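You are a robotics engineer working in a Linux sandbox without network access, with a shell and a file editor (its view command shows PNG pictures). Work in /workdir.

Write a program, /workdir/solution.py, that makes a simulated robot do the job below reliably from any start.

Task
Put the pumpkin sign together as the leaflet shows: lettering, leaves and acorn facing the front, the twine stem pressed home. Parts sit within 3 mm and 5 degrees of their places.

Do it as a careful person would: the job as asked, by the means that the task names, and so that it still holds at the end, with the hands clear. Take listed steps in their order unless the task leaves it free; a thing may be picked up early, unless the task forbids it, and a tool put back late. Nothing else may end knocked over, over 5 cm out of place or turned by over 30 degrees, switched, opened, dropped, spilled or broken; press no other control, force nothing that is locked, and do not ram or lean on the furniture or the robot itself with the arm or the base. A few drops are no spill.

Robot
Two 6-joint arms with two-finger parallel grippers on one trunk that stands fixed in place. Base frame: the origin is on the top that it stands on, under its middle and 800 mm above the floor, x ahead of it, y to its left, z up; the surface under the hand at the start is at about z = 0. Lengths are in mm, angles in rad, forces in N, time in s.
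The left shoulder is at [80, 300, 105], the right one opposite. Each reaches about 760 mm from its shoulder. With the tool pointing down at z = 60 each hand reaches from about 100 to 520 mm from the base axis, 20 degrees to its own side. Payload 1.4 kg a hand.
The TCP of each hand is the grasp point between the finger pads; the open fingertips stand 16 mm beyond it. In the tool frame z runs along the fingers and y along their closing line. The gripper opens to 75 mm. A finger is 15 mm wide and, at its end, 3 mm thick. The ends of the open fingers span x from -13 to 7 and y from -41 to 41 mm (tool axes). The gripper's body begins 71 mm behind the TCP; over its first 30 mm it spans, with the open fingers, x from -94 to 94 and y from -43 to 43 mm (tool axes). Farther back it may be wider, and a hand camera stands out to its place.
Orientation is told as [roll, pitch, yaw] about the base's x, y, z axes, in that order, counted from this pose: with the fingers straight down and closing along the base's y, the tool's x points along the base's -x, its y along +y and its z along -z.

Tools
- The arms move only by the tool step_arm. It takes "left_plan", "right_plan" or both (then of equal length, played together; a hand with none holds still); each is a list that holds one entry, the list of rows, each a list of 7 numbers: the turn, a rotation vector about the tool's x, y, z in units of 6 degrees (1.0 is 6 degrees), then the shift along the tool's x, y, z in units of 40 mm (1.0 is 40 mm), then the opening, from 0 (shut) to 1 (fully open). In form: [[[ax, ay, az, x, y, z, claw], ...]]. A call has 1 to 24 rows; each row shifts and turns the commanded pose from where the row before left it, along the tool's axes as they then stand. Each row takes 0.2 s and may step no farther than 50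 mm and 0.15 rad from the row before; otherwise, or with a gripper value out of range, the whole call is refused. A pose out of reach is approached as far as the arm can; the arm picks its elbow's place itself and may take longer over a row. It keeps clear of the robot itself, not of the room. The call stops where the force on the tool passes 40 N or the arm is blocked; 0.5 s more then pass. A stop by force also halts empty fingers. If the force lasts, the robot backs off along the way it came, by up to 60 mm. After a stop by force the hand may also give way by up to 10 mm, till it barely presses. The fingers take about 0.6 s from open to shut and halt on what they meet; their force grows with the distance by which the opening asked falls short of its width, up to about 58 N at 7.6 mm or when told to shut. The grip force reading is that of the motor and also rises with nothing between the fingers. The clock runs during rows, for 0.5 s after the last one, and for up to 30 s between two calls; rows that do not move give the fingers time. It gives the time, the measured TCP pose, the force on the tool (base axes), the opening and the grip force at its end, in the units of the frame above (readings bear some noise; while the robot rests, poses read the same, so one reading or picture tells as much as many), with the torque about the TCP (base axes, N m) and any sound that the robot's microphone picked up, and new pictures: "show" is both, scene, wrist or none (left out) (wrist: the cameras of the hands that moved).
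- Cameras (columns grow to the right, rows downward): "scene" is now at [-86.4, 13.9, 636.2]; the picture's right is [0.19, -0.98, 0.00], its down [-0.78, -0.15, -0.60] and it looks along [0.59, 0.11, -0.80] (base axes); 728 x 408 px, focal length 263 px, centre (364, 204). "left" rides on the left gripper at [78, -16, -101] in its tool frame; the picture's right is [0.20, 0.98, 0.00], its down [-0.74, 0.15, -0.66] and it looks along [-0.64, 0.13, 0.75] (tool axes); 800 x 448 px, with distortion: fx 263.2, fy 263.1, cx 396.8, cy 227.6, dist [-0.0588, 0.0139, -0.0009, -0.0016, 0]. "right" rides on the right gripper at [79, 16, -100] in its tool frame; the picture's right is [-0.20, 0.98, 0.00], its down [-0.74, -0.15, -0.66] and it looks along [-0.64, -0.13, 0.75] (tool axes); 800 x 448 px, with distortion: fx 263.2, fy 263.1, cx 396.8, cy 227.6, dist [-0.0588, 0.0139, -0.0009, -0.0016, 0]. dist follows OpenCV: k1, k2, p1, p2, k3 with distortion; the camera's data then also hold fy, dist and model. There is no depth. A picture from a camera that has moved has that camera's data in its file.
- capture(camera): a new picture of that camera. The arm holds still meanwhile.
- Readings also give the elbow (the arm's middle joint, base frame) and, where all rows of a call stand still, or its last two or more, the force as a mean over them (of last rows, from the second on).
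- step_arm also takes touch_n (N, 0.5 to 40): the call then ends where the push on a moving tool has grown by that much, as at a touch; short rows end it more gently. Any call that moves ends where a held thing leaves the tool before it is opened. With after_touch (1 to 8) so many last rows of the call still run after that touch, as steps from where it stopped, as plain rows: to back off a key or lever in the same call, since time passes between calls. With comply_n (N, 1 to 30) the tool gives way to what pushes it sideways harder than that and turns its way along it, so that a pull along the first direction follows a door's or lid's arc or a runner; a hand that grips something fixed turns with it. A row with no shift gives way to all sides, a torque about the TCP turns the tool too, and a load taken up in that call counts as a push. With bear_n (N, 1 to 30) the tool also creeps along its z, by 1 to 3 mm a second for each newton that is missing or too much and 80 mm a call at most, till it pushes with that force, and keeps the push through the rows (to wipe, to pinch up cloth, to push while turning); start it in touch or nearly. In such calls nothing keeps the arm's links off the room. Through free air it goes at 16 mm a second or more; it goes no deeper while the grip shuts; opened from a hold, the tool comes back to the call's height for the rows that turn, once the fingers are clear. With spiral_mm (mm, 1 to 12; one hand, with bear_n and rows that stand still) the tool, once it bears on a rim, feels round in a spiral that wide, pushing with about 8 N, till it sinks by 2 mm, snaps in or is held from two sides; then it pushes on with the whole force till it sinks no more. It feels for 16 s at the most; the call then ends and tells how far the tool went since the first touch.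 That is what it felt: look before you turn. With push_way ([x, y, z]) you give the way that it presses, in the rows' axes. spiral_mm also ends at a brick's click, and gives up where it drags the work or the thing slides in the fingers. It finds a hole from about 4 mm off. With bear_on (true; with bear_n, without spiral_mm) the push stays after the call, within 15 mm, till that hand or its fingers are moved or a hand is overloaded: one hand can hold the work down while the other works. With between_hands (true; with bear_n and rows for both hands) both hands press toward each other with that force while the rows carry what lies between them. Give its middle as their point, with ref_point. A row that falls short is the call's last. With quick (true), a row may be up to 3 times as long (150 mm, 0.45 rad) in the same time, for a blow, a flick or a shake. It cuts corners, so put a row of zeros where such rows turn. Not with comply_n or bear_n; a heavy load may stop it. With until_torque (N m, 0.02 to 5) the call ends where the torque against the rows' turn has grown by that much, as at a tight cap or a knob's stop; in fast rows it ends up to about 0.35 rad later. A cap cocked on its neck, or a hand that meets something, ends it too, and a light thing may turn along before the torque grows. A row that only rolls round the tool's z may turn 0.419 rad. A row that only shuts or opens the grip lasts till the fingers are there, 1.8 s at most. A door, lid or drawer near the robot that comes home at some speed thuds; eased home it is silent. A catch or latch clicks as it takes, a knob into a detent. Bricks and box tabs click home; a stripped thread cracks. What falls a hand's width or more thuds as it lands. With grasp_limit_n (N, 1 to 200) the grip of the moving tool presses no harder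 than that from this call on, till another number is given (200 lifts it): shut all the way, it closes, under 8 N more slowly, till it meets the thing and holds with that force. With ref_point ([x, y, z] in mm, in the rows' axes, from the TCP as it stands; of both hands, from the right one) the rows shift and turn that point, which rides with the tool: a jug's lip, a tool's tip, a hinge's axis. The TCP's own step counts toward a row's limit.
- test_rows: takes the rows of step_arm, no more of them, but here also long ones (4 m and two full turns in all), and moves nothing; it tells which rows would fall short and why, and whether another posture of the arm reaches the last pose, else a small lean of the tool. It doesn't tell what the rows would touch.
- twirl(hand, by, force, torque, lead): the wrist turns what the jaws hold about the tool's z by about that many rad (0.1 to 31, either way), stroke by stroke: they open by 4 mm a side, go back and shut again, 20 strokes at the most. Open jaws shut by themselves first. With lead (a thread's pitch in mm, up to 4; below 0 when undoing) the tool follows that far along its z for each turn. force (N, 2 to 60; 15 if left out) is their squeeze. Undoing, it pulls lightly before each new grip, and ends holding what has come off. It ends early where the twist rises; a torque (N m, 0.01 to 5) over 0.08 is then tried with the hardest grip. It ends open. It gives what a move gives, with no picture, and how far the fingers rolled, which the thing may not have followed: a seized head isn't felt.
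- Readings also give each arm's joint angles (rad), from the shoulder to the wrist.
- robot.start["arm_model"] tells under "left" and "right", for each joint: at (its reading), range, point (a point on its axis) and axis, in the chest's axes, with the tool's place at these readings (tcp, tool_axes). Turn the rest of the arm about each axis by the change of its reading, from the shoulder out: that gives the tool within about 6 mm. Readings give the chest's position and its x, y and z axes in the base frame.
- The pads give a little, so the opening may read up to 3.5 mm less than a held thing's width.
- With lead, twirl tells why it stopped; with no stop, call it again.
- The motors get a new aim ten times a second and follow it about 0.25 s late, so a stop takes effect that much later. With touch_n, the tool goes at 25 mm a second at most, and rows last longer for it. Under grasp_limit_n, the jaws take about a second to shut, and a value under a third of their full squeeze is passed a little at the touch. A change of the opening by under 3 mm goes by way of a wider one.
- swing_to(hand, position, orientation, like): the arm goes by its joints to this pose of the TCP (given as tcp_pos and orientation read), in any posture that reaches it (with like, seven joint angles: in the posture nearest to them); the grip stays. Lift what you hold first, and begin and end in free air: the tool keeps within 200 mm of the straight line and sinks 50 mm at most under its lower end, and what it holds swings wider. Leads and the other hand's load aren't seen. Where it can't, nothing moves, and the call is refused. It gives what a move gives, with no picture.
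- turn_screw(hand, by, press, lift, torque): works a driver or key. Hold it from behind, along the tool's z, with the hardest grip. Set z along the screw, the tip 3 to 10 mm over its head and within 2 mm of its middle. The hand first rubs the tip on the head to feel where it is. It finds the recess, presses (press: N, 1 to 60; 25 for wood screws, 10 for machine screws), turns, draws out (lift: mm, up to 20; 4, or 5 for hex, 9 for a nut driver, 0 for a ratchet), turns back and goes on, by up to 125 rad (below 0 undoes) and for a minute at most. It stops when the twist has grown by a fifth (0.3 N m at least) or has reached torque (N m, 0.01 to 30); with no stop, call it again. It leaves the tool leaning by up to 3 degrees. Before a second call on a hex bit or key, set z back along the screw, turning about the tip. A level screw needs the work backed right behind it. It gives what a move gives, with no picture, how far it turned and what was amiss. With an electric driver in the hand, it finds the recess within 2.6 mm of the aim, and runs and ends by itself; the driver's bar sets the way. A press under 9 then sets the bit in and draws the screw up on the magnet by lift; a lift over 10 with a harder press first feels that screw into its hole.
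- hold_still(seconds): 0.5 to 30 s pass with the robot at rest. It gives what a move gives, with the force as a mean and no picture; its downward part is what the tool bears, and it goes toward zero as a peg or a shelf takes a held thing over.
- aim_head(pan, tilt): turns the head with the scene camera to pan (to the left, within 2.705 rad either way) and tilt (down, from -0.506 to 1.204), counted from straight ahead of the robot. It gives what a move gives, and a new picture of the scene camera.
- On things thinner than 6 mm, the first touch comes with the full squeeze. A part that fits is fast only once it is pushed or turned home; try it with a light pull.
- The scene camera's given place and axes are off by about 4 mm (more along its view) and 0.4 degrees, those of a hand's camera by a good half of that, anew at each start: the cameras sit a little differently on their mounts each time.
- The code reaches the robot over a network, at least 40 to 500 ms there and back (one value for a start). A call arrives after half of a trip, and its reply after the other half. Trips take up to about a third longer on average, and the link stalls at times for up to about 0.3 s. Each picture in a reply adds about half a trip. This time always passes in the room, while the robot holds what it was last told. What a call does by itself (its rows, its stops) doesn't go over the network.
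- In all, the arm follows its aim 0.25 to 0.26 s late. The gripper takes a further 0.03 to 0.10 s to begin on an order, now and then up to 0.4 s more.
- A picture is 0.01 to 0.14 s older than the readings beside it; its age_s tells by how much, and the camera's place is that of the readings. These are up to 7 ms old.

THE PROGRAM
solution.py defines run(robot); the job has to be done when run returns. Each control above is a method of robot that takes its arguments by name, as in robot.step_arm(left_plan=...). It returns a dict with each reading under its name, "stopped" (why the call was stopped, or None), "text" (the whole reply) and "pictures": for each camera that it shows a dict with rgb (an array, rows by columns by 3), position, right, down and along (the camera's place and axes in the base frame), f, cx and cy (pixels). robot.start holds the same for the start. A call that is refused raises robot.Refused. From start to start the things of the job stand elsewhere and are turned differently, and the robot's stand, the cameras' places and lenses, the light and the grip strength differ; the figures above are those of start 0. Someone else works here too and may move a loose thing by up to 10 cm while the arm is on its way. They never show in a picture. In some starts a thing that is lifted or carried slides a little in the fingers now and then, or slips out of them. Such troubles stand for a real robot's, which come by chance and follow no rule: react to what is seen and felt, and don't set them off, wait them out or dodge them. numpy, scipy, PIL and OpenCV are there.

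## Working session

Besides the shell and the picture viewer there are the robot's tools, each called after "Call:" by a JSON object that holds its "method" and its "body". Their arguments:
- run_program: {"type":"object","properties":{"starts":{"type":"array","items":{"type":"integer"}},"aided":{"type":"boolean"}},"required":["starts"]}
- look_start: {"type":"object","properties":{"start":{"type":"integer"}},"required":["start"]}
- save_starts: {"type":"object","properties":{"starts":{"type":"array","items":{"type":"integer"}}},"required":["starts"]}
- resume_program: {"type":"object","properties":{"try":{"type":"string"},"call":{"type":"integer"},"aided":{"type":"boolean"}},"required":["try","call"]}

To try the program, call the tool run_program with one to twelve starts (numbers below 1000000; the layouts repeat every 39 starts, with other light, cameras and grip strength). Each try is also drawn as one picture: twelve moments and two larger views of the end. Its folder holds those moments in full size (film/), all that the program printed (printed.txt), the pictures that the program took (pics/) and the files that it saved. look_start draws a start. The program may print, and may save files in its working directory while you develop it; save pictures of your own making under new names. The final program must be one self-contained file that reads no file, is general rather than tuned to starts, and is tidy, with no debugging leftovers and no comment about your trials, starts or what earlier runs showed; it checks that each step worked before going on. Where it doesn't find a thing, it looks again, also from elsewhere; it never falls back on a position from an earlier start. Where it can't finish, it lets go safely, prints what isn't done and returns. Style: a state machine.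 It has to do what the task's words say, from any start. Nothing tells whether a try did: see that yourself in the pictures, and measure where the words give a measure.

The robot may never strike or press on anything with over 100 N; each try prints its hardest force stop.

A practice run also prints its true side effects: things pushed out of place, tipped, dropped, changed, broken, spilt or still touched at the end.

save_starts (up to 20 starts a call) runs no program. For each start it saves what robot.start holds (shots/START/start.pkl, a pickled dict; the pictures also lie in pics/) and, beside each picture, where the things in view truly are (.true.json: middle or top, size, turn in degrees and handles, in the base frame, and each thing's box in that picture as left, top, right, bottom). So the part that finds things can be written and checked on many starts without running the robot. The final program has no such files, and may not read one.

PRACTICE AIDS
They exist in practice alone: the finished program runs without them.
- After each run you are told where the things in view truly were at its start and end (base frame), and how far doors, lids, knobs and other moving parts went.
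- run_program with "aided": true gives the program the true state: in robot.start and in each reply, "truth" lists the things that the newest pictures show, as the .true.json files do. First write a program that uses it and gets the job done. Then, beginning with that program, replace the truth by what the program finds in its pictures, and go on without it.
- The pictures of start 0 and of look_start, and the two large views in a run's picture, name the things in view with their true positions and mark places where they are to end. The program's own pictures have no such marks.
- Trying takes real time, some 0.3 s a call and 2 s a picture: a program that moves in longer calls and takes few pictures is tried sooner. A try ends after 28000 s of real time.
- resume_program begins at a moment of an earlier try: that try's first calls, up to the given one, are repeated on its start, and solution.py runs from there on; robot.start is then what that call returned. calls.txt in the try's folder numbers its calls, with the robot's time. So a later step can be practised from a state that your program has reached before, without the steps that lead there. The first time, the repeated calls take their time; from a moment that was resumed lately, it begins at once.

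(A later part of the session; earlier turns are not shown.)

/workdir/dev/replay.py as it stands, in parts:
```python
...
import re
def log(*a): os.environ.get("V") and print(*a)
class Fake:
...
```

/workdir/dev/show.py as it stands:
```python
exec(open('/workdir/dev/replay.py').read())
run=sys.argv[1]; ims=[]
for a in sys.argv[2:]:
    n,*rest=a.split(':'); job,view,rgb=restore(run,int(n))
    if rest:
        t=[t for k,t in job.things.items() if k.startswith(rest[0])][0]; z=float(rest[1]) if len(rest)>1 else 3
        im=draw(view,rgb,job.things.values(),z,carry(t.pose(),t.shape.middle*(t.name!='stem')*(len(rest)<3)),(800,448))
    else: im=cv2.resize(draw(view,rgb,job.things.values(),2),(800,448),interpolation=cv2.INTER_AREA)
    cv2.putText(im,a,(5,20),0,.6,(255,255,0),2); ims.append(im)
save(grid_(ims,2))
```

Call:
{"method": "run_program", "body": {"starts": [12,0,4,26]}}

```text
start 12: the program ran to its end; ended at 1069 s after 481 calls; force stops 0; side effects: none; picture: runs/016_start12/film.png
truly, at the start (base frame, mm): slotted sign foot middle [313.0, 22.0, 16.0], turned -177.0 degrees; pumpkin-shaped sign board middle [339.0, 213.0, 87.0], turned -117.0 degrees; acorn spray middle [401.0, -312.0, 11.0], turned -56.0 degrees; leaf spray middle [274.0, -186.0, 51.0], turned -92.0 degrees; twine stem middle [386.0, -136.0, 39.0], turned -2.0 degrees; sign rest middle [339.0, 213.0, 14.0], turned -117.0 degrees; fabric maple leaf middle [402.0, -402.0, 0.0], its own corners [[419.0, -442.0, 0.0], [423.0, -364.0, 0.0], [379.0, -358.0, 0.0], [374.0, -443.0, 0.0]], 100% lying open; sign trimmings board middle [334.0, -188.0, 13.0], turned -92.0 degrees; mini pumpkin middle [477.0, 480.0, 36.0], turned -47.0 degrees; fabric maple leaf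 middle [517.0, -435.0, 0.0], its own corners [[538.0, -474.0, 0.0], [535.0, -395.0, 0.0], [490.0, -394.0, 0.0], [493.0, -479.0, 0.0]], 100% lying open; fabric maple leaf middle [265.0, -413.0, 0.0], its own corners [[306.0, -399.0, 0.0], [228.0, -389.0, 0.0], [219.0, -433.0, 0.0], [304.0, -444.0, 0.0]], 100% lying open; fabric maple leaf middle [332.0, -501.0, 0.0], its own corners [[334.0, -545.0, 0.0], [366.0, -472.0, 0.0], [326.0, -451.0, 0.0], [292.0, -530.0, 0.0]], 100% lying open; mini pumpkin middle [540.0, 495.0, 36.0], turned 141.0 degrees; large pine cone middle [625.0, -384.0, 31.0], turned 0.0 degrees; fabric maple leaf middle [447.0, -537.0, 0.0], its own corners [[452.0, -581.0, 0.0], [479.0, -507.0, 0.0], [438.0, -488.0, 0.0], [408.0, -568.0, 0.0]], 100% lying open; tall foam gourd middle [320.0, 567.0, 75.0], turned -76.0 degrees
truly, at the end (base frame, mm): slotted sign foot middle [226.0, -68.0, 16.0], turned 78.0 degrees; pumpkin-shaped sign board middle [226.0, -68.0, 92.0], turned -102.0 degrees; acorn spray middle [233.0, -11.0, 198.0], turned -118.0 degrees; leaf spray middle [284.0, -188.0, 51.0], turned -96.0 degrees; twine stem middle [226.0, -68.0, 178.0], turned 17.0 degrees; mini pumpkin middle [267.0, 480.0, 36.0], turned 118.0 degrees; tall foam gourd middle [320.0, 567.0, 75.0], turned -76.0 degrees; fabric maple leaf middle [265.0, -413.0, 0.0], its own corners [[306.0, -399.0, 0.0], [228.0, -389.0, 0.0], [219.0, -433.0, 0.0], [304.0, -444.0, 0.0]], 100% lying open; mini pumpkin middle [330.0, 495.0, 36.0], turned -5.0 degrees; wooden crate middle [300.0, 560.0, 55.0], turned 0.0 degrees; fabric maple leaf middle [332.0, -501.0, 0.0], its own corners [[334.0, -545.0, 0.0], [366.0, -472.0, 0.0], [326.0, -451.0, 0.0], [292.0, -530.0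, 0.0]], 100% lying open; fabric maple leaf middle [402.0, -402.0, 0.0], its own corners [[419.0, -442.0, 0.0], [423.0, -364.0, 0.0], [379.0, -358.0, 0.0], [374.0, -443.0, 0.0]], 100% lying open; fabric maple leaf middle [259.0, -608.0, 0.0], its own corners [[302.0, -609.0, 0.0], [233.0, -572.0, 0.0], [209.0, -610.0, 0.0], [285.0, -650.0, 0.0]], 100% lying open; sign trimmings board middle [344.0, -195.0, 13.0], turned -96.0 degrees; sign rest middle [339.0, 213.0, 14.0], turned -117.0 degrees; fabric maple leaf middle [447.0, -537.0, 0.0], its own corners [[452.0, -581.0, 0.0], [479.0, -507.0, 0.0], [438.0, -488.0, 0.0], [408.0, -568.0, 0.0]], 100% lying open
truly, parts that move: lantern door turns from 0 (shut) to 120 (open) degrees: 0 at the start, 0 to 0 on the way, 0 at the end; middle bench drawer slides from 0 (shut) to 360 (open) mm: 0 at the start, 0 to 0 on the way, 0 at the end
the left arm was stopped: out of reach
the acorn spray is not to be seen in the hand
the acorn spray is not to be seen in the hand
the acorn spray has slipped from the left hand
the left arm was stopped: out of reach
not to be seen: acorn spray
Not in place: board, acorn spray, leaf spray
real 1813 cpu 323 {'aim_head': 3, 'step_arm': 992, 'hold_still': 161, 'capture': 306}

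start 0: the program ran to its end; ended at 973 s after 658 calls; force stops 0; side effects: none; picture: runs/016_start0/film.png
truly, at the start (base frame, mm): slotted sign foot middle [329.0, -88.0, 16.0], turned 90.0 degrees; pumpkin-shaped sign board middle [287.0, 144.0, 87.0], turned -72.0 degrees; acorn spray middle [206.0, -184.0, 13.0], turned 64.0 degrees; leaf spray middle [236.0, -309.0, 51.0], turned -108.0 degrees; twine stem middle [358.0, -292.0, 39.0], turned -18.0 degrees; mini pumpkin middle [280.0, 395.0, 36.0], turned -5.0 degrees; sign trimmings board middle [293.0, -328.0, 13.0], turned -108.0 degrees; mini pumpkin middle [217.0, 380.0, 36.0], turned 118.0 degrees; mini pumpkin middle [427.0, 380.0, 36.0], turned -47.0 degrees; tall foam gourd middle [270.0, 467.0, 75.0], turned -76.0 degrees; sign rest middle [287.0, 145.0, 14.0], turned -72.0 degrees; wooden crate middle [250.0, 460.0, 55.0], turned 0.0 degrees; mini pumpkin middle [490.0, 395.0, 36.0], turned 141.0 degrees; wooden crate middle [460.0, 460.0, 55.0], turned 0.0 degrees; fabric maple leaf middle [352.0, -502.0, 0.0], its own corners [[369.0, -542.0, 0.0], [373.0, -464.0, 0.0], [329.0, -458.0, 0.0], [324.0, -543.0, 0.0]], 100% lying open; sign leaflet middle [538.0, -82.0, 133.0], turned -90.0 degrees
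truly, at the end (base frame, mm): slotted sign foot middle [183.0, 2.0, 16.0], turned 90.0 degrees; pumpkin-shaped sign board middle [183.0, 2.0, 92.0], turned -90.0 degrees; acorn spray middle [175.0, 58.0, 198.0], turned -91.0 degrees; leaf spray middle [375.0, -25.0, 7.0], turned 179.0 degrees; twine stem middle [183.0, 2.0, 178.0], turned -44.0 degrees; tall foam gourd middle [270.0, 467.0, 75.0], turned -76.0 degrees; wooden crate middle [250.0, 460.0, 55.0], turned 0.0 degrees; mini pumpkin middle [217.0, 380.0, 36.0], turned 118.0 degrees; mini pumpkin middle [280.0, 395.0, 36.0], turned -5.0 degrees; sign trimmings board middle [293.0, -328.0, 13.0], turned -108.0 degrees; fabric maple leaf middle [215.0, -513.0, 0.0], its own corners [[256.0, -499.0, 0.0], [178.0, -489.0, 0.0], [169.0, -533.0, 0.0], [254.0, -544.0, 0.0]], 100% lying open; fabric maple leaf middle [352.0, -502.0, 0.0], its own corners [[369.0, -542.0, 0.0], [373.0, -464.0, 0.0], [329.0, -458.0, 0.0], [324.0, -543.0, 0.0]], 100% lying open; tall foam gourd middle [440.0, 542.0, 76.0], turned 39.0 degrees; fabric maple leaf middle [282.0, -601.0, 0.0], its own corners [[284.0, -645.0, 0.0], [316.0, -572.0, 0.0], [276.0, -551.0, 0.0], [242.0, -630.0, 0.0]], 100% lying open; tall foam gourd middle [480.0, 467.0, 75.0], turned 134.0 degrees; wooden crate middle [460.0, 460.0, 55.0], turned 0.0 degrees
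truly, parts that move: lantern door turns from 0 (shut) to 120 (open) degrees: 0 at the start, 0 to 0 on the way, 0 at the end; middle bench drawer slides from 0 (shut) to 360 (open) mm: 0 at the start, 0 to 0 on the way, 0 at the end
the left arm finds no free way
the leaf spray is not where it was
the leaf spray is not where it was
the leaf spray is not where it was
the leaf spray is not to be seen in the hand
the leaf spray is not to be seen in the hand
Not in place: leaf spray
real 1682 cpu 178 {'aim_head': 2, 'step_arm': 948, 'hold_still': 171, 'capture': 357}

start 4: the program ran to its end; ended at 893 s after 574 calls; force stops 0; side effects: none; picture: runs/016_start4/film.png
truly, at the start (base frame, mm): slotted sign foot middle [378.0, 12.0, 16.0], turned 66.0 degrees; pumpkin-shaped sign board middle [374.0, 244.0, 87.0], turned -97.0 degrees; acorn spray middle [154.0, -121.0, 16.0], turned -72.0 degrees; leaf spray middle [295.0, -261.0, 51.0], turned -80.0 degrees; twine stem middle [394.0, -188.0, 39.0], turned 10.0 degrees; sign trimmings board middle [354.0, -251.0, 13.0], turned -80.0 degrees; mini pumpkin middle [267.0, 480.0, 36.0], turned 118.0 degrees; fabric maple leaf middle [402.0, -402.0, 0.0], its own corners [[419.0, -442.0, 0.0], [423.0, -364.0, 0.0], [379.0, -358.0, 0.0], [374.0, -443.0, 0.0]], 100% lying open; mini pumpkin middle [330.0, 495.0, 36.0], turned -5.0 degrees; sign rest middle [374.0, 244.0, 14.0], turned -97.0 degrees; wooden crate middle [300.0, 560.0, 55.0], turned 0.0 degrees; tall foam gourd middle [320.0, 567.0, 75.0], turned -76.0 degrees; fabric maple leaf middle [517.0, -435.0, 0.0], its own corners [[538.0, -474.0, 0.0], [535.0, -395.0, 0.0], [490.0, -394.0, 0.0], [493.0, -479.0, 0.0]], 100%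 lying open; fabric maple leaf middle [265.0, -413.0, 0.0], its own corners [[306.0, -399.0, 0.0], [228.0, -389.0, 0.0], [219.0, -433.0, 0.0], [304.0, -444.0, 0.0]], 100% lying open; mini pumpkin middle [477.0, 480.0, 36.0], turned -47.0 degrees; fabric maple leaf middle [332.0, -501.0, 0.0], its own corners [[334.0, -545.0, 0.0], [366.0, -472.0, 0.0], [326.0, -451.0, 0.0], [292.0, -530.0, 0.0]], 100% lying open
truly, at the end (base frame, mm): slotted sign foot middle [268.0, -4.0, 16.0], turned -91.0 degrees; pumpkin-shaped sign board middle [268.0, -4.0, 92.0], turned -91.0 degrees; acorn spray middle [261.0, 52.0, 198.0], turned -90.0 degrees; leaf spray middle [268.0, -59.0, 198.0], turned -91.0 degrees; twine stem middle [268.0, -4.0, 178.0], turned 9.0 degrees; mini pumpkin middle [267.0, 480.0, 36.0], turned 118.0 degrees; tall foam gourd middle [320.0, 567.0, 75.0], turned -76.0 degrees; mini pumpkin middle [330.0, 495.0, 36.0], turned -5.0 degrees; wooden crate middle [300.0, 560.0, 55.0], turned 0.0 degrees; fabric maple leaf middle [265.0, -413.0, 0.0], its own corners [[306.0, -399.0, 0.0], [228.0, -389.0, 0.0], [219.0, -433.0, 0.0], [304.0, -444.0, 0.0]], 100% lying open; fabric maple leaf middle [332.0, -501.0, 0.0], its own corners [[334.0, -545.0, 0.0], [366.0, -472.0, 0.0], [326.0, -451.0, 0.0], [292.0, -530.0, 0.0]], 100% lying open; fabric maple leaf middle [402.0, -402.0, 0.0], its own corners [[419.0, -442.0, 0.0], [423.0, -364.0, 0.0], [379.0, -358.0, 0.0], [374.0, -443.0, 0.0]], 100% lying open; sign rest middle [374.0, 244.0, 14.0], turned -97.0 degrees; sign trimmings board middle [355.0, -251.0, 13.0], turned -80.0 degrees; fabric maple leaf middle [259.0, -608.0, 0.0], its own corners [[302.0, -609.0, 0.0], [233.0, -572.0, 0.0], [209.0, -610.0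, 0.0], [285.0, -650.0, 0.0]], 100% lying open; mini pumpkin middle [477.0, 480.0, 36.0], turned -47.0 degrees
truly, parts that move: lantern door turns from 0 (shut) to 120 (open) degrees: 0 at the start, 0 to 0 on the way, 0 at the end; middle bench drawer slides from 0 (shut) to 360 (open) mm: 0 at the start, 0 to 0 on the way, 0 at the end
the right hand does not get to the acorn spray
The sign is put together.
real 1541 cpu 158 {'aim_head': 3, 'step_arm': 870, 'hold_still': 156, 'capture': 328}

start 26: the program ran to its end; ended at 902 s after 604 calls; force stops 0; side effects: none; picture: runs/016_start26/film.png
truly, at the start (base frame, mm): slotted sign foot middle [203.0, -32.0, 16.0], turned -11.0 degrees; pumpkin-shaped sign board middle [343.0, 258.0, 87.0], turned -106.0 degrees; acorn spray middle [408.0, -48.0, 11.0], turned -171.0 degrees; leaf spray middle [247.0, -226.0, 51.0], turned -93.0 degrees; twine stem middle [418.0, -99.0, 11.0], turned -34.0 degrees; sign rest middle [343.0, 258.0, 14.0], turned -106.0 degrees; sign trimmings board middle [307.0, -229.0, 13.0], turned -93.0 degrees; fabric maple leaf middle [402.0, -402.0, 0.0], its own corners [[419.0, -442.0, 0.0], [423.0, -364.0, 0.0], [379.0, -358.0, 0.0], [374.0, -443.0, 0.0]], 100% lying open; fabric maple leaf middle [517.0, -435.0, 0.0], its own corners [[538.0, -474.0, 0.0], [535.0, -395.0, 0.0], [490.0, -394.0, 0.0], [493.0, -479.0, 0.0]], 100% lying open; fabric maple leaf middle [265.0, -413.0, 0.0], its own corners [[306.0, -399.0, 0.0], [228.0, -389.0, 0.0], [219.0, -433.0, 0.0], [304.0, -444.0, 0.0]], 100% lying open; fabric maple leaf middle [332.0, -501.0, 0.0], its own corners [[334.0, -545.0, 0.0], [366.0, -472.0, 0.0], [326.0, -451.0, 0.0], [292.0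, -530.0, 0.0]], 100% lying open; mini pumpkin middle [540.0, 495.0, 36.0], turned 141.0 degrees; large pine cone middle [625.0, -384.0, 31.0], turned 0.0 degrees; fabric maple leaf middle [447.0, -537.0, 0.0], its own corners [[452.0, -581.0, 0.0], [479.0, -507.0, 0.0], [438.0, -488.0, 0.0], [408.0, -568.0, 0.0]], 100% lying open; tall foam gourd middle [320.0, 567.0, 75.0], turned -76.0 degrees; wooden crate middle [300.0, 560.0, 55.0], turned 0.0 degrees
truly, at the end (base frame, mm): slotted sign foot middle [277.0, 1.0, 16.0], turned -90.0 degrees; pumpkin-shaped sign board middle [277.0, 0.0, 92.0], turned -90.0 degrees; acorn spray middle [269.0, 56.0, 198.0], turned -90.0 degrees; leaf spray middle [278.0, -55.0, 198.0], turned -88.0 degrees; twine stem middle [277.0, 1.0, 178.0], turned -103.0 degrees; mini pumpkin middle [267.0, 480.0, 36.0], turned 118.0 degrees; tall foam gourd middle [320.0, 567.0, 75.0], turned -76.0 degrees; mini pumpkin middle [330.0, 495.0, 36.0], turned -5.0 degrees; wooden crate middle [300.0, 560.0, 55.0], turned 0.0 degrees; fabric maple leaf middle [265.0, -413.0, 0.0], its own corners [[306.0, -399.0, 0.0], [228.0, -389.0, 0.0], [219.0, -433.0, 0.0], [304.0, -444.0, 0.0]], 100% lying open; fabric maple leaf middle [332.0, -501.0, 0.0], its own corners [[334.0, -545.0, 0.0], [366.0, -472.0, 0.0], [326.0, -451.0, 0.0], [292.0, -530.0, 0.0]], 100% lying open; fabric maple leaf middle [401.0, -402.0, 0.0], its own corners [[420.0, -442.0, 0.0], [422.0, -363.0, 0.0], [377.0, -358.0, 0.0], [375.0, -444.0, 0.0]], 100% lying open; sign rest middle [344.0, 259.0, 14.0], turned -106.0 degrees; sign trimmings board middle [307.0, -230.0, 13.0], turned -93.0 degrees; fabric maple leaf middle [259.0, -608.0, 0.0], its own corners [[302.0,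 -609.0, 0.0], [233.0, -572.0, 0.0], [209.0, -610.0, 0.0], [285.0, -650.0, 0.0]], 100% lying open; fabric maple leaf middle [447.0, -537.0, 0.0], its own corners [[452.0, -581.0, 0.0], [479.0, -507.0, 0.0], [438.0, -488.0, 0.0], [408.0, -568.0, 0.0]], 100% lying open
truly, parts that move: middle bench drawer slides from 0 (shut) to 360 (open) mm: 0 at the start, 0 to 0 on the way, 0 at the end; lantern door turns from 0 (shut) to 120 (open) degrees: 0 at the start, 0 to 0 on the way, 0 at the end; right bench drawer slides from 0 (shut) to 360 (open) mm: 0 at the start, 0 to 0 on the way, 0 at the end
The sign is put together.
real 1590 cpu 163 {'aim_head': 3, 'step_arm': 891, 'hold_still': 164, 'capture': 345}
```

```bash
cd /workdir; grep -v "settle\|misfit" runs/016_start12/log.txt | awk '$1>=225' | cut -c1-170 | grep -v "look.*scene" | head -120
```

```text
 225 401   in 7.0 [0.11 0.47 7.88] [-0.4  0.4  0.4]
 226 402   in 4.0 [0.73 0.17 4.78] [ 0.2 -1.3  2.3]
 228 403    look 59 right foot:0.85/0.09/0.2 rest:0.96/0.52/0.4 board:0.85/0.27/0.2 stem:0.76/0.24/0.2 
 229 403    look 60 left board:0.81/0.14/0.2 stem:0.87/0.11/0.2 leafl:0.84/0.38/0.5 
 229 403    at [ 0.51 -0.15  4.64] [-0.16 -0.04 -0.28] [ 2.  -0.8  1.8]
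 231 408 !! None snap False
 231 408   push 3 [-0.81  0.44 -0.24] [0.3 0.3 7.1]
 233 409    look 61 right foot:0.83/0.12/0.3 rest:0.99/0.52/0.3 board:0.85/0.28/0.3 stem:0.82/0.20/0.9 
 234 409    look 62 left board:0.77/0.13/1.1 stem:0.89/0.05/0.7 leafl:0.85/0.40/1.3 
 234 409    at [-0.39  0.13  0.27] [ 0.11 -0.03 -0.31] [0.  0.2 4.8]
 235 413   push 7 [-1.29  0.8  -0.87] [0.3 0.7 6.8]
 237 414    look 63 right rest:0.99/0.52/0.3 board:0.84/0.28/0.3 stem:0.79/0.19/1.5 
 238 414    look 64 left board:0.75/0.14/1.3 stem:0.94/0.04/0.6 leafl:0.86/0.36/2.0 
 238 414    at [-0.34 -0.07  0.22] [ 0.11 -0.11  0.02] [ 1.5 -0.6  7.6]
 244 423    look 65 right rest:0.98/0.54/0.8 board:0.92/0.30/0.2 stem:0.85/0.23/0.6 
 245 423    look 66 left board:0.89/0.16/1.0 stem:0.96/0.29/1.2 leafl:0.87/0.45/1.4 
 245 423    at [-0.36  0.29  0.59] [ 0.21 -0.04  5.88] [-1.3 -0.3 -2.8]
 245 423 STATE choose stem
 245 423 STATE fetch acorn spray
 250 437    look 67 right tray:0.90/0.32/1.7 acorn:0.87/0.57/1.6 leafl:1.00/0.52/2.0 
 250 437 pick (np.float64(1.797), 'right', 5)
 254 444    look 68 right tray:0.88/0.22/0.5 acorn:0.80/0.29/0.4 leafl:1.00/0.38/1.1 
 258 448    look 69 right tray:0.95/0.19/1.7 acorn:0.75/0.22/1.8 leafl:1.00/0.38/0.8 
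 263 455 take right acorn spray width 3.1 5 miss [-0.92  0.44 -0.53  0.    0.   -0.  ]
 267 459 lifted [-0.   -0.03 29.69] [-1.6  3.4 -1.2] 3.1
 269 461    look 70 right tray:0.86/0.22/1.0 acorn:0.78/0.24/2.2 leafl:1.00/0.30/0.9 
 269 461 STATE deliver acorn spray
 269 461 deliver -inf
 273 468    look 71 right tray:1.00/0.57/1.5 acorn:0.77/0.21/0.2 leafl:1.00/0.60/2.0 
 278 479    look 72 left tray:0.88/0.15/4.5 rest:0.98/0.15/3.7 acorn:0.83/0.36/3.0 leafl:1.00/0.40/3.6 
 283 493    look 73 left  MISSED acorn spray
 288 499    look 74 left  MISSED acorn spray
 295 508 take left acorn spray width 6.5 5 miss [ 0.49 -0.73 -0.21  0.    0.    0.  ]
 301 515    look 75 right tray:1.00/0.58/1.2 acorn:0.61/0.13/4.9 leafl:0.97/0.50/1.5 
 302 515    look 76 left acorn:0.72/0.12/3.6 
 302 515 STATE deliver acorn spray
 302 515 deliver 2.85
 309 536 watcher [102.5    9.15  86.76]
 311 537    look 78 right rest:1.00/0.89/4.0 board:0.92/0.27/3.4 acorn:0.72/0.10/4.3 stem:0.87/0.18/3.0 
 312 537    look 79 right rest:1.00/0.90/0.0 board:0.93/0.26/0.0 acorn:0.72/0.05/0.2 stem:0.84/0.15/0.1 
 313 537    look 80 left acorn:0.72/0.05/0.1 stem:0.95/0.26/0.6 
 313 537    at [-0.32  4.28 43.61] [ 1.43 -0.14  0.4 ] [1.5 1.6 0.7]
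 316 543    look 81 right foot:0.62/0.18/0.4 rest:1.00/0.90/0.2 board:0.87/0.22/0.3 stem:0.86/0.14/0.3 
 317 543    look 82 left board:0.95/0.29/1.0 acorn:0.71/0.03/0.1 stem:0.98/0.31/0.8 
 317 543    at [-0.57  0.48 27.87] [-0.05  0.41 -0.02] [ 1.  -0.5  2.4]
 325 553    look 83 right foot:0.61/0.22/0.3 rest:0.99/0.88/0.4 board:0.88/0.21/0.2 stem:0.88/0.15/0.2 MISSED acorn spray
 326 553    look 84 left board:0.92/0.24/1.1 acorn:0.79/0.05/0.1 stem:0.93/0.29/1.1 
 326 553    at [-0.   -0.45 20.57] [-0.03 -0.09  0.  ] [ 0.2 -0.7  0.9]
 327 556   down 0 [ 0.01  0.04 18.6 ] [ 0.9 -0.4  1.8]
 328 557   down 3 [-0.03 -0.98 15.54] [1.9 0.8 1.6]
 329 558   down 6 [-0.28 -0.42 10.69] [ 0.5 -0.8  1.6]
 330 559   down 9 [-0.27 -1.46  8.71] [ 1.8 -0.1  3.6]
 332 560    look 85 right rest:0.99/0.88/0.2 board:0.88/0.24/0.2 acorn:0.76/0.01/0.8 stem:0.87/0.11/0.2 
 333 560    look 86 left board:0.84/0.18/1.1 acorn:0.82/0.01/0.7 stem:0.90/0.21/1.1 
 333 560    at [-0.57 -0.61  8.06] [0.16 0.4  0.75] [ 1.4 -0.4  2.2]
 334 563   in 7.0 [-1.    0.63  6.88] [-0.9 -1.   1.1]
 335 564   in 4.0 [-0.46 -0.9   4.42] [1.1 1.4 2. ]
 337 566    look 87 right rest:0.99/0.90/0.3 board:0.88/0.25/0.2 acorn:0.83/-0.03/0.3 stem:0.86/0.11/0.2 
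 338 566    look 88 left board:0.86/0.22/0.8 acorn:0.78/0.02/0.5 stem:0.92/0.25/0.7 
 338 566    at [-0.24 -0.38  4.32] [ 0.16 -0.33  0.69] [0.2 0.1 1.5]
 340 570   push 3 [-1.82  1.96 -3.03] [ 1.6 -1.1  6.5]
 342 572    look 89 right rest:1.00/0.90/0.2 board:0.82/0.24/0.4 acorn:0.77/-0.06/3.8 stem:0.86/0.09/0.3 
 343 572    look 90 left board:0.89/0.26/1.5 acorn:0.79/-0.01/1.3 
 343 572    at [-0.79 -0.27  0.35] [ 0.38 -0.19 -0.17] [-0.2 -0.9  3.6]
 344 575   push 7 [-1.1   0.26 -1.53] [0.4 2.5 5.4]
 346 576    look 91 right foot:0.61/0.21/0.1 rest:1.00/0.89/0.1 board:0.82/0.24/0.0 acorn:0.80/-0.03/1.8 stem:0.89/0.09/0.0 
 347 576    look 92 left board:0.92/0.27/1.2 acorn:0.76/-0.01/1.0 
 347 576    at [-0.53 -0.44  0.12] [ 0.23 -0.39  0.29] [-0.6  1.3  3.9]
 348 580   push 12 [-2.95  0.59 -4.09] [ 1.8  0.1 11.3]
 350 582    look 93 right rest:0.99/0.89/0.1 board:0.82/0.24/0.1 acorn:0.78/-0.07/4.3 stem:0.89/0.08/0.1 
 351 582    look 94 left board:0.95/0.28/1.7 acorn:0.79/0.01/1.4 
 351 582    at [-0.42 -0.62  0.  ] [-0.01 -0.52  0.11] [-1.6 -1.3  9.8]
 352 585 !! None None True
 352 585 TROUBLE the left arm was stopped: out of reach
 352 585 STATE recover acorn spray
 354 588 STATE choose acorn spray
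 354 588 STATE deliver acorn spray
 354 588 deliver 3.0
 361 604 watcher [106.63   7.93  70.25]
 363 605    look 96 right rest:1.00/0.81/2.9 board:0.85/0.22/5.7 stem:0.85/0.17/8.2 MISSED acorn spray
 364 609 watcher [ 74.55 -71.85  86.94]
 366 610    look 97 right rest:1.00/0.71/1.2 board:0.82/0.23/0.8 stem:0.79/0.17/0.6 MISSED acorn spray
 367 610    look 98 right rest:1.00/0.72/0.1 board:0.86/0.24/0.0 stem:0.79/0.19/0.0 MISSED acorn spray
 368 610    look 99 left tray:0.95/0.31/1.7 board:0.83/0.23/1.0 leafl:1.00/0.28/2.2 MISSED acorn spray
 368 610    at [-8.44 -1.99  0.05] [-5.22  9.44  3.13] [ 0.9 -2.  -0.6]
 368 610 TROUBLE the acorn spray is not to be seen in the hand
 368 610 STATE recover acorn spray
 370 618 STATE choose acorn spray
 370 618 STATE deliver acorn spray
 370 618 deliver 3.0
 377 636 watcher [86.05  9.08 85.04]
 379 638    look 101 right rest:1.00/0.93/1.9 board:0.86/0.21/3.9 stem:0.92/0.14/6.8 MISSED acorn spray
 380 642 watcher [ 81.94 -52.92  80.28]
 382 644    look 102 right foot:0.91/0.15/1.4 rest:1.00/0.94/0.5 board:0.76/0.20/1.6 stem:0.87/0.17/2.2 MISSED acorn spray
 383 644    look 103 right foot:0.89/0.14/0.1 rest:1.00/0.93/0.2 board:0.79/0.21/0.1 stem:0.87/0.16/0.2 MISSED acorn spray
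 384 644    look 104 left tray:0.93/0.29/4.1 board:0.89/0.24/2.1 leafl:0.79/0.33/4.6 MISSED acorn spray
 384 644    at [-14.62  -1.58  -0.33] [-5.49 10.91  4.28] [ 0.1 -2.5  0.2]
 384 644 TROUBLE the acorn spray is not to be seen in the hand
 384 644 STATE recover acorn spray
 386 652 STATE choose acorn spray
 386 652 STATE deliver acorn spray
 386 652 deliver 1.26
 388 663 TROUBLE the acorn spray has slipped from the left hand
 388 663 STATE recover acorn spray
 391 669 STATE choose acorn spray
 391 669 inspect acorn spray [246.64 -16.22  20.  ]
 393 675 !! None None True
 393 675 TROUBLE the left arm was stopped: out of reach
 393 675 STATE recover acorn spray
 393 675 STATE choose acorn spray
 393 675 inspect acorn spray [246.64 -16.22  20.  ]
 398 687    discover rest 0.37 -0.09 0.59 [319.56 166.15  20.35] [0. 0. 1.]
 398 687    look 105 left leafl:1.00/0.61/0.6 MISSED rest
 402 702    discover tray 0.4 -0.09 0.59 [ 494.16 -186.92   20.38] [-0.  0.  1.]
 402 702    look 106 right rest:0.97/0.47/1.2 MISSED tray
 402 702    discover acorn spray 0.59 0.21 0.56 [229.68 -21.48  29.51] [ 0.81  0.4  -0.43]
 405 718    discover foot 0.86 0.21 0.31 [227.22 -76.    25.01] [-0.  0.  1.]
 405 718 inspect acorn spray [666.42 433.04  49.81]
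 405 718 inspect acorn spray [487.33   4.79  26.89]
 408 737    look 108 right tray:0.99/0.39/0.9 leafl:1.00/0.55/0.3 
```

View /workdir/runs/016_start12/film.png

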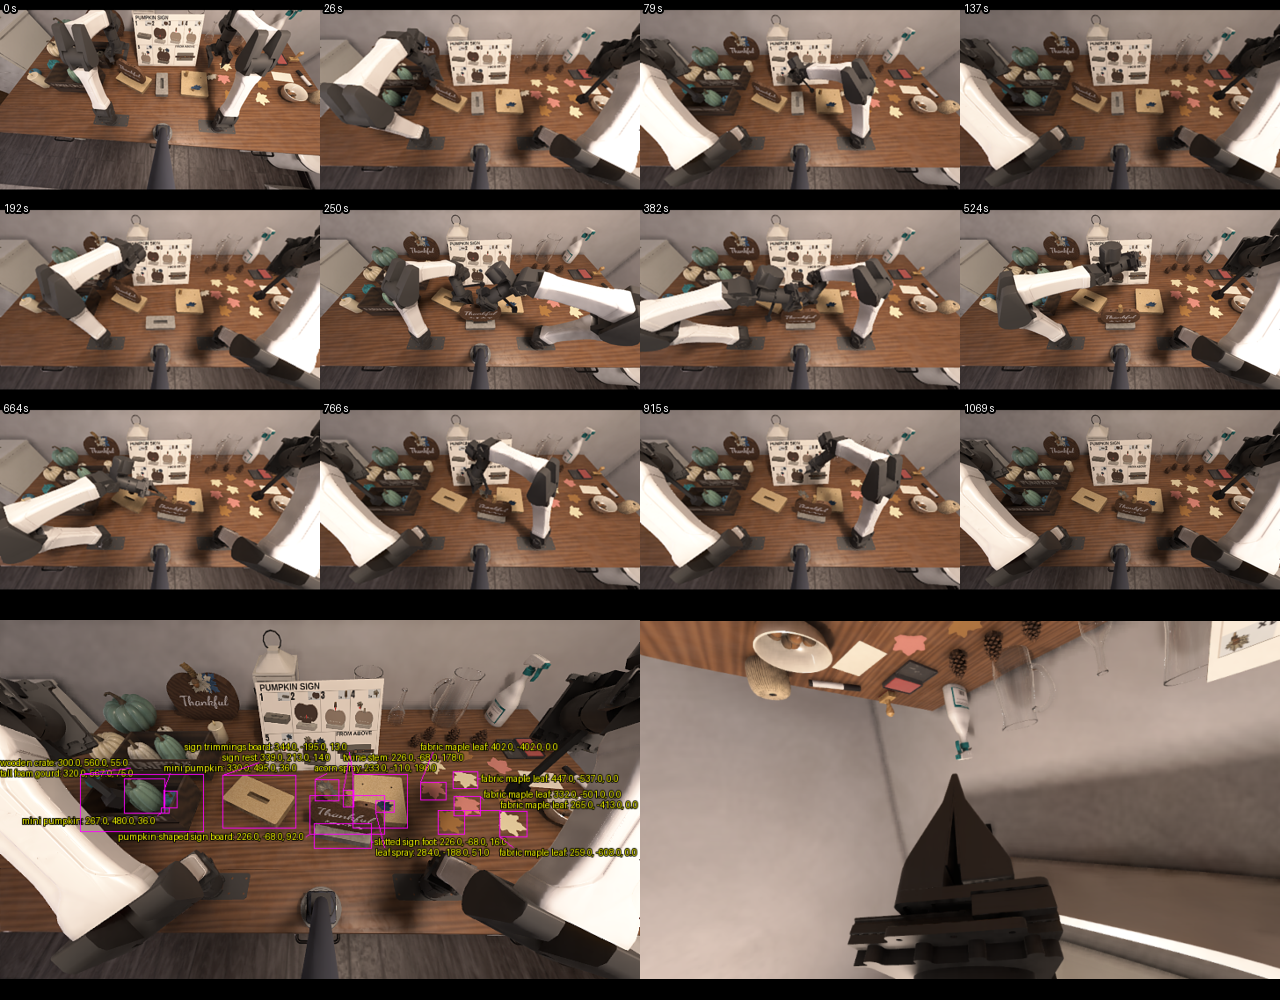

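```bash
cd /workdir && grep -v "settle\|misfit" runs/016_start0/log.txt | grep -v " look " | cut -c1-150 | awk '$1>=400' | head -70; grep -v "settle\|misfit" runs/016_start0/log.txt | awk '$1>=560' | grep " look " | cut -c1-150 | head -60
```

```text
 403 569 take right acorn spray width 13.3 15 miss [ 0.74  0.19 -2.69 -0.    0.   -0.  ]
 407 573 lifted [ 1.11  0.32 28.78] [-0.3 -0.5 -2.7] 13.3
 409 574 STATE deliver acorn spray
 409 574 deliver -inf
 431 620 take left acorn spray width 6.1 5 miss [-0.34 -0.61  0.62 -0.   -0.    0.  ]
 438 625 STATE deliver acorn spray
 438 625 deliver 3.0
 447 653 watcher [111.89   1.57  78.14]
 451 654    at [ 2.55  0.94 39.05] [-0.66 -0.31 -0.33] [-0.4  1.2 -3. ]
 455 658    at [-0.84 -0.43 29.33] [ 0.1  -0.14 -0.04] [0.1 0.  1.2]
 464 667    at [ 0.48  0.04 21.07] [ 0.07 -0.12  0.03] [1.3 1.  1.9]
 465 669   down 0 [-0.86  0.97 18.54] [ 0.8 -2.8  4.7]
 466 670   down 3 [ 0.15  0.75 16.74] [ 2.1 -0.8  2.5]
 467 671   down 6 [ 0.15  0.98 13.11] [ 3.1 -1.2  3.7]
 468 672   down 9 [-0.03  1.03 11.05] [ 1.4 -0.8  2.1]
 471 673    at [ 0.13 -0.21 10.38] [-0.84  0.09  0.21] [ 1.8 -0.5  2.2]
 472 676   in 7.0 [-0.6   1.12  7.52] [ 1.9 -2.3  3.6]
 473 677   in 4.0 [ 0.37 -0.49  5.21] [ 1.9 -0.2  2.9]
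 476 678    at [0.01 0.03 5.13] [ 0.54 -0.07 -0.21] [2.7 0.3 2.7]
 478 682   push 3 [-1.43  0.97 -0.62] [ 1.2 -0.5  6.5]
 481 683    at [-0.22 -0.1   0.3 ] [-0.11 -0.25  0.39] [ 0.8 -1.1  5.4]
 482 686   push 7 [-1.62  0.76 -1.1 ] [-1.3 -0.3  3.9]
 485 687    at [-0.17  0.05  0.33] [ 0.18 -0.19 -0.04] [-1.7 -0.4  2.8]
 486 691   push 12 [-3.7   1.17 -4.05] [-2.1 -1.6  9.3]
 489 692    at [ 0.11 -0.22  0.35] [-0.12 -1.06  0.16] [-1.2 -0.6  8. ]
 490 695   push 18 [-5.04  0.36 -3.66] [-0.4  1.1 16.5]
 493 696    at [ 0.91 -0.01  0.66] [ 0.67 -4.45 -0.32] [-0.3  1.1 15.8]
 500 706    at [ 0.03 -0.1   0.23] [ 0.13 -0.26 -0.8 ] [-0.9 -1.6 -1.3]
 500 706 STATE choose acorn spray
 500 706 STATE fetch leaf spray
 505 721 pick None
 505 721 STATE move_aside leaf spray
 508 725 detour ('right', 5, array([ 237.07, -301.97,   25.68]))
 522 746 take right leaf spray width 5.4 5 miss [ 0.25  0.9   0.2  -0.   -0.    0.  ]
 531 756 STATE choose leaf spray
 531 756 STATE fetch leaf spray
 535 764 pick None
 535 764 STATE move_aside leaf spray
 538 770 detour ('right', 5, array([ 236.63, -301.74,   25.78]))
 550 788 take right leaf spray width 5.1 5 miss [-0.47  0.22 -0.04  0.   -0.01 -0.  ]
 564 807 STATE choose leaf spray
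 564 807 STATE fetch leaf spray
 568 815 pick (np.float64(2.183176300914874), 'right', 5)
 574 825 TROUBLE the leaf spray is not where it was
 574 825 STATE recover leaf spray
 576 829 STATE choose leaf spray
 576 829 STATE fetch leaf spray
 581 840 pick (np.float64(2.188088674615863), 'right', 5)
 590 856 TROUBLE the leaf spray is not where it was
 590 856 STATE recover leaf spray
 592 861 STATE choose leaf spray
 592 861 STATE fetch leaf spray
 596 868 pick (np.float64(2.189418718000433), 'right', 5)
 601 876 TROUBLE the leaf spray is not where it was
 601 876 STATE recover leaf spray
 603 880 STATE choose leaf spray
 603 880 STATE fetch leaf spray
 608 892 pick (np.float64(2.1886649876365007), 'right', 5)
 619 913 take right leaf spray width 3.7 5 miss [ 0.06 -0.1   0.34  0.    0.   -0.  ]
 623 916 lifted [-0.48 -0.09 28.58] [-0.6 -2.3 -3.5] 3.7
 625 917 STATE deliver leaf spray
 625 917 deliver 3.0
 632 931    at [ 2.19 -0.9  38.17] [-0.52 -0.55 -0.7 ] [-1.6 -1.4 -3.6]
 632 931 TROUBLE the leaf spray is not to be seen in the hand
 632 931 STATE recover leaf spray
 634 935 STATE choose leaf spray
 634 935 STATE deliver leaf spray
 634 935 deliver 3.0
 641 942    at [ 1.83 -1.13 39.18] [-0.28 -0.39 -0.4 ] [2.2 1.7 2.2]
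 641 942 TROUBLE the leaf spray is not to be seen in the hand
 564 807    look 142 right tray:0.88/0.52/1.9 leafl:1.00/0.80/2.8 MISSED leaf spray
 568 815    look 143 right tray:0.93/0.54/1.5 rest:0.81/0.31/1.5 leaf:0.83/0.15/1.0 leafl:1.00/0.76/2.2 
 573 825    look 144 right tray:0.89/0.41/0.4 leafl:1.00/0.71/1.3 MISSED leaf spray
 574 825    look 145 right tray:0.90/0.41/0.1 leafl:1.00/0.71/0.1 MISSED leaf spray
 581 840    look 146 right tray:0.94/0.56/1.2 leaf:0.80/0.22/1.1 leafl:1.00/0.64/0.8 
 586 853    look 147 right tray:0.91/0.41/1.3 leaf:0.83/-0.12/1.1 leafl:1.00/0.72/2.0 
 589 856    look 148 right tray:0.88/0.39/0.4 leafl:1.00/0.71/0.6 MISSED leaf spray
 590 856    look 149 right tray:0.87/0.39/0.1 leafl:1.00/0.70/0.0 MISSED leaf spray
 596 868    look 150 right tray:0.89/0.54/2.4 leaf:0.75/0.08/2.1 leafl:1.00/0.85/3.6 
 600 876    look 151 right tray:0.91/0.42/0.5 leafl:1.00/0.72/1.2 MISSED leaf spray
 601 876    look 152 right tray:0.88/0.41/0.0 leafl:1.00/0.71/0.2 MISSED leaf spray
 608 892    look 153 right tray:0.90/0.52/0.5 leaf:0.89/0.23/0.4 leafl:0.96/0.61/1.0 
 613 905    look 154 right tray:0.92/0.40/1.7 leaf:0.84/-0.14/1.3 leafl:1.00/0.71/2.4 
 616 908    look 155 right tray:0.87/0.37/0.8 leaf:0.82/-0.13/0.7 leafl:1.00/0.70/0.8 
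 625 917    look 156 right tray:0.87/0.49/0.4 leafl:1.00/0.69/0.8 MISSED leaf spray
 626 917    look 157 scene tray:0.82/0.38/0.0 foot:1.00/0.50/0.0 rest:0.98/0.70/0.0 board:0.95/0.18/0.0 leafl:0.97/0.72/0.1 
 631 931    look 158 left  
 632 931    look 159 right rest:0.96/0.41/2.3 board:0.79/0.23/1.4 acorn:0.70/0.15/1.3 stem:0.90/0.30/1.1 leafl:0.96/0.75/1.9 MISSED leaf spray
 636 938    look 160 scene tray:0.93/0.42/0.0 foot:1.00/0.51/0.0 rest:0.98/0.63/0.0 board:0.92/0.19/0.0 leafl:0.92/0.61/0.0 
 640 942    look 161 left  
 641 942    look 162 right rest:0.95/0.40/1.4 board:0.79/0.25/0.8 acorn:0.73/0.17/0.8 stem:0.89/0.33/0.6 leafl:0.98/0.75/1.0 MISSED leaf spray
 647 956    look 163 right tray:0.94/0.26/0.6 leafl:1.00/0.69/0.6 MISSED leaf spray
 657 967    look 164 right tray:0.93/0.27/1.1 leafl:1.00/0.72/0.3 MISSED leaf spray
```

```bash
cd /workdir && sed -i 's/^def log(\*a): os.environ.get("V") and print(\*a)/def log(*a): os.environ.get("V") and print(*a)\ndef checkpoint(*a): pass/' dev/replay.py; python dev/show.py 016_start0 144:leaf:3 148:leaf:3 156:leaf:3 159:leaf:3 143:leaf:3 162 && echo done
```

```text
done
```

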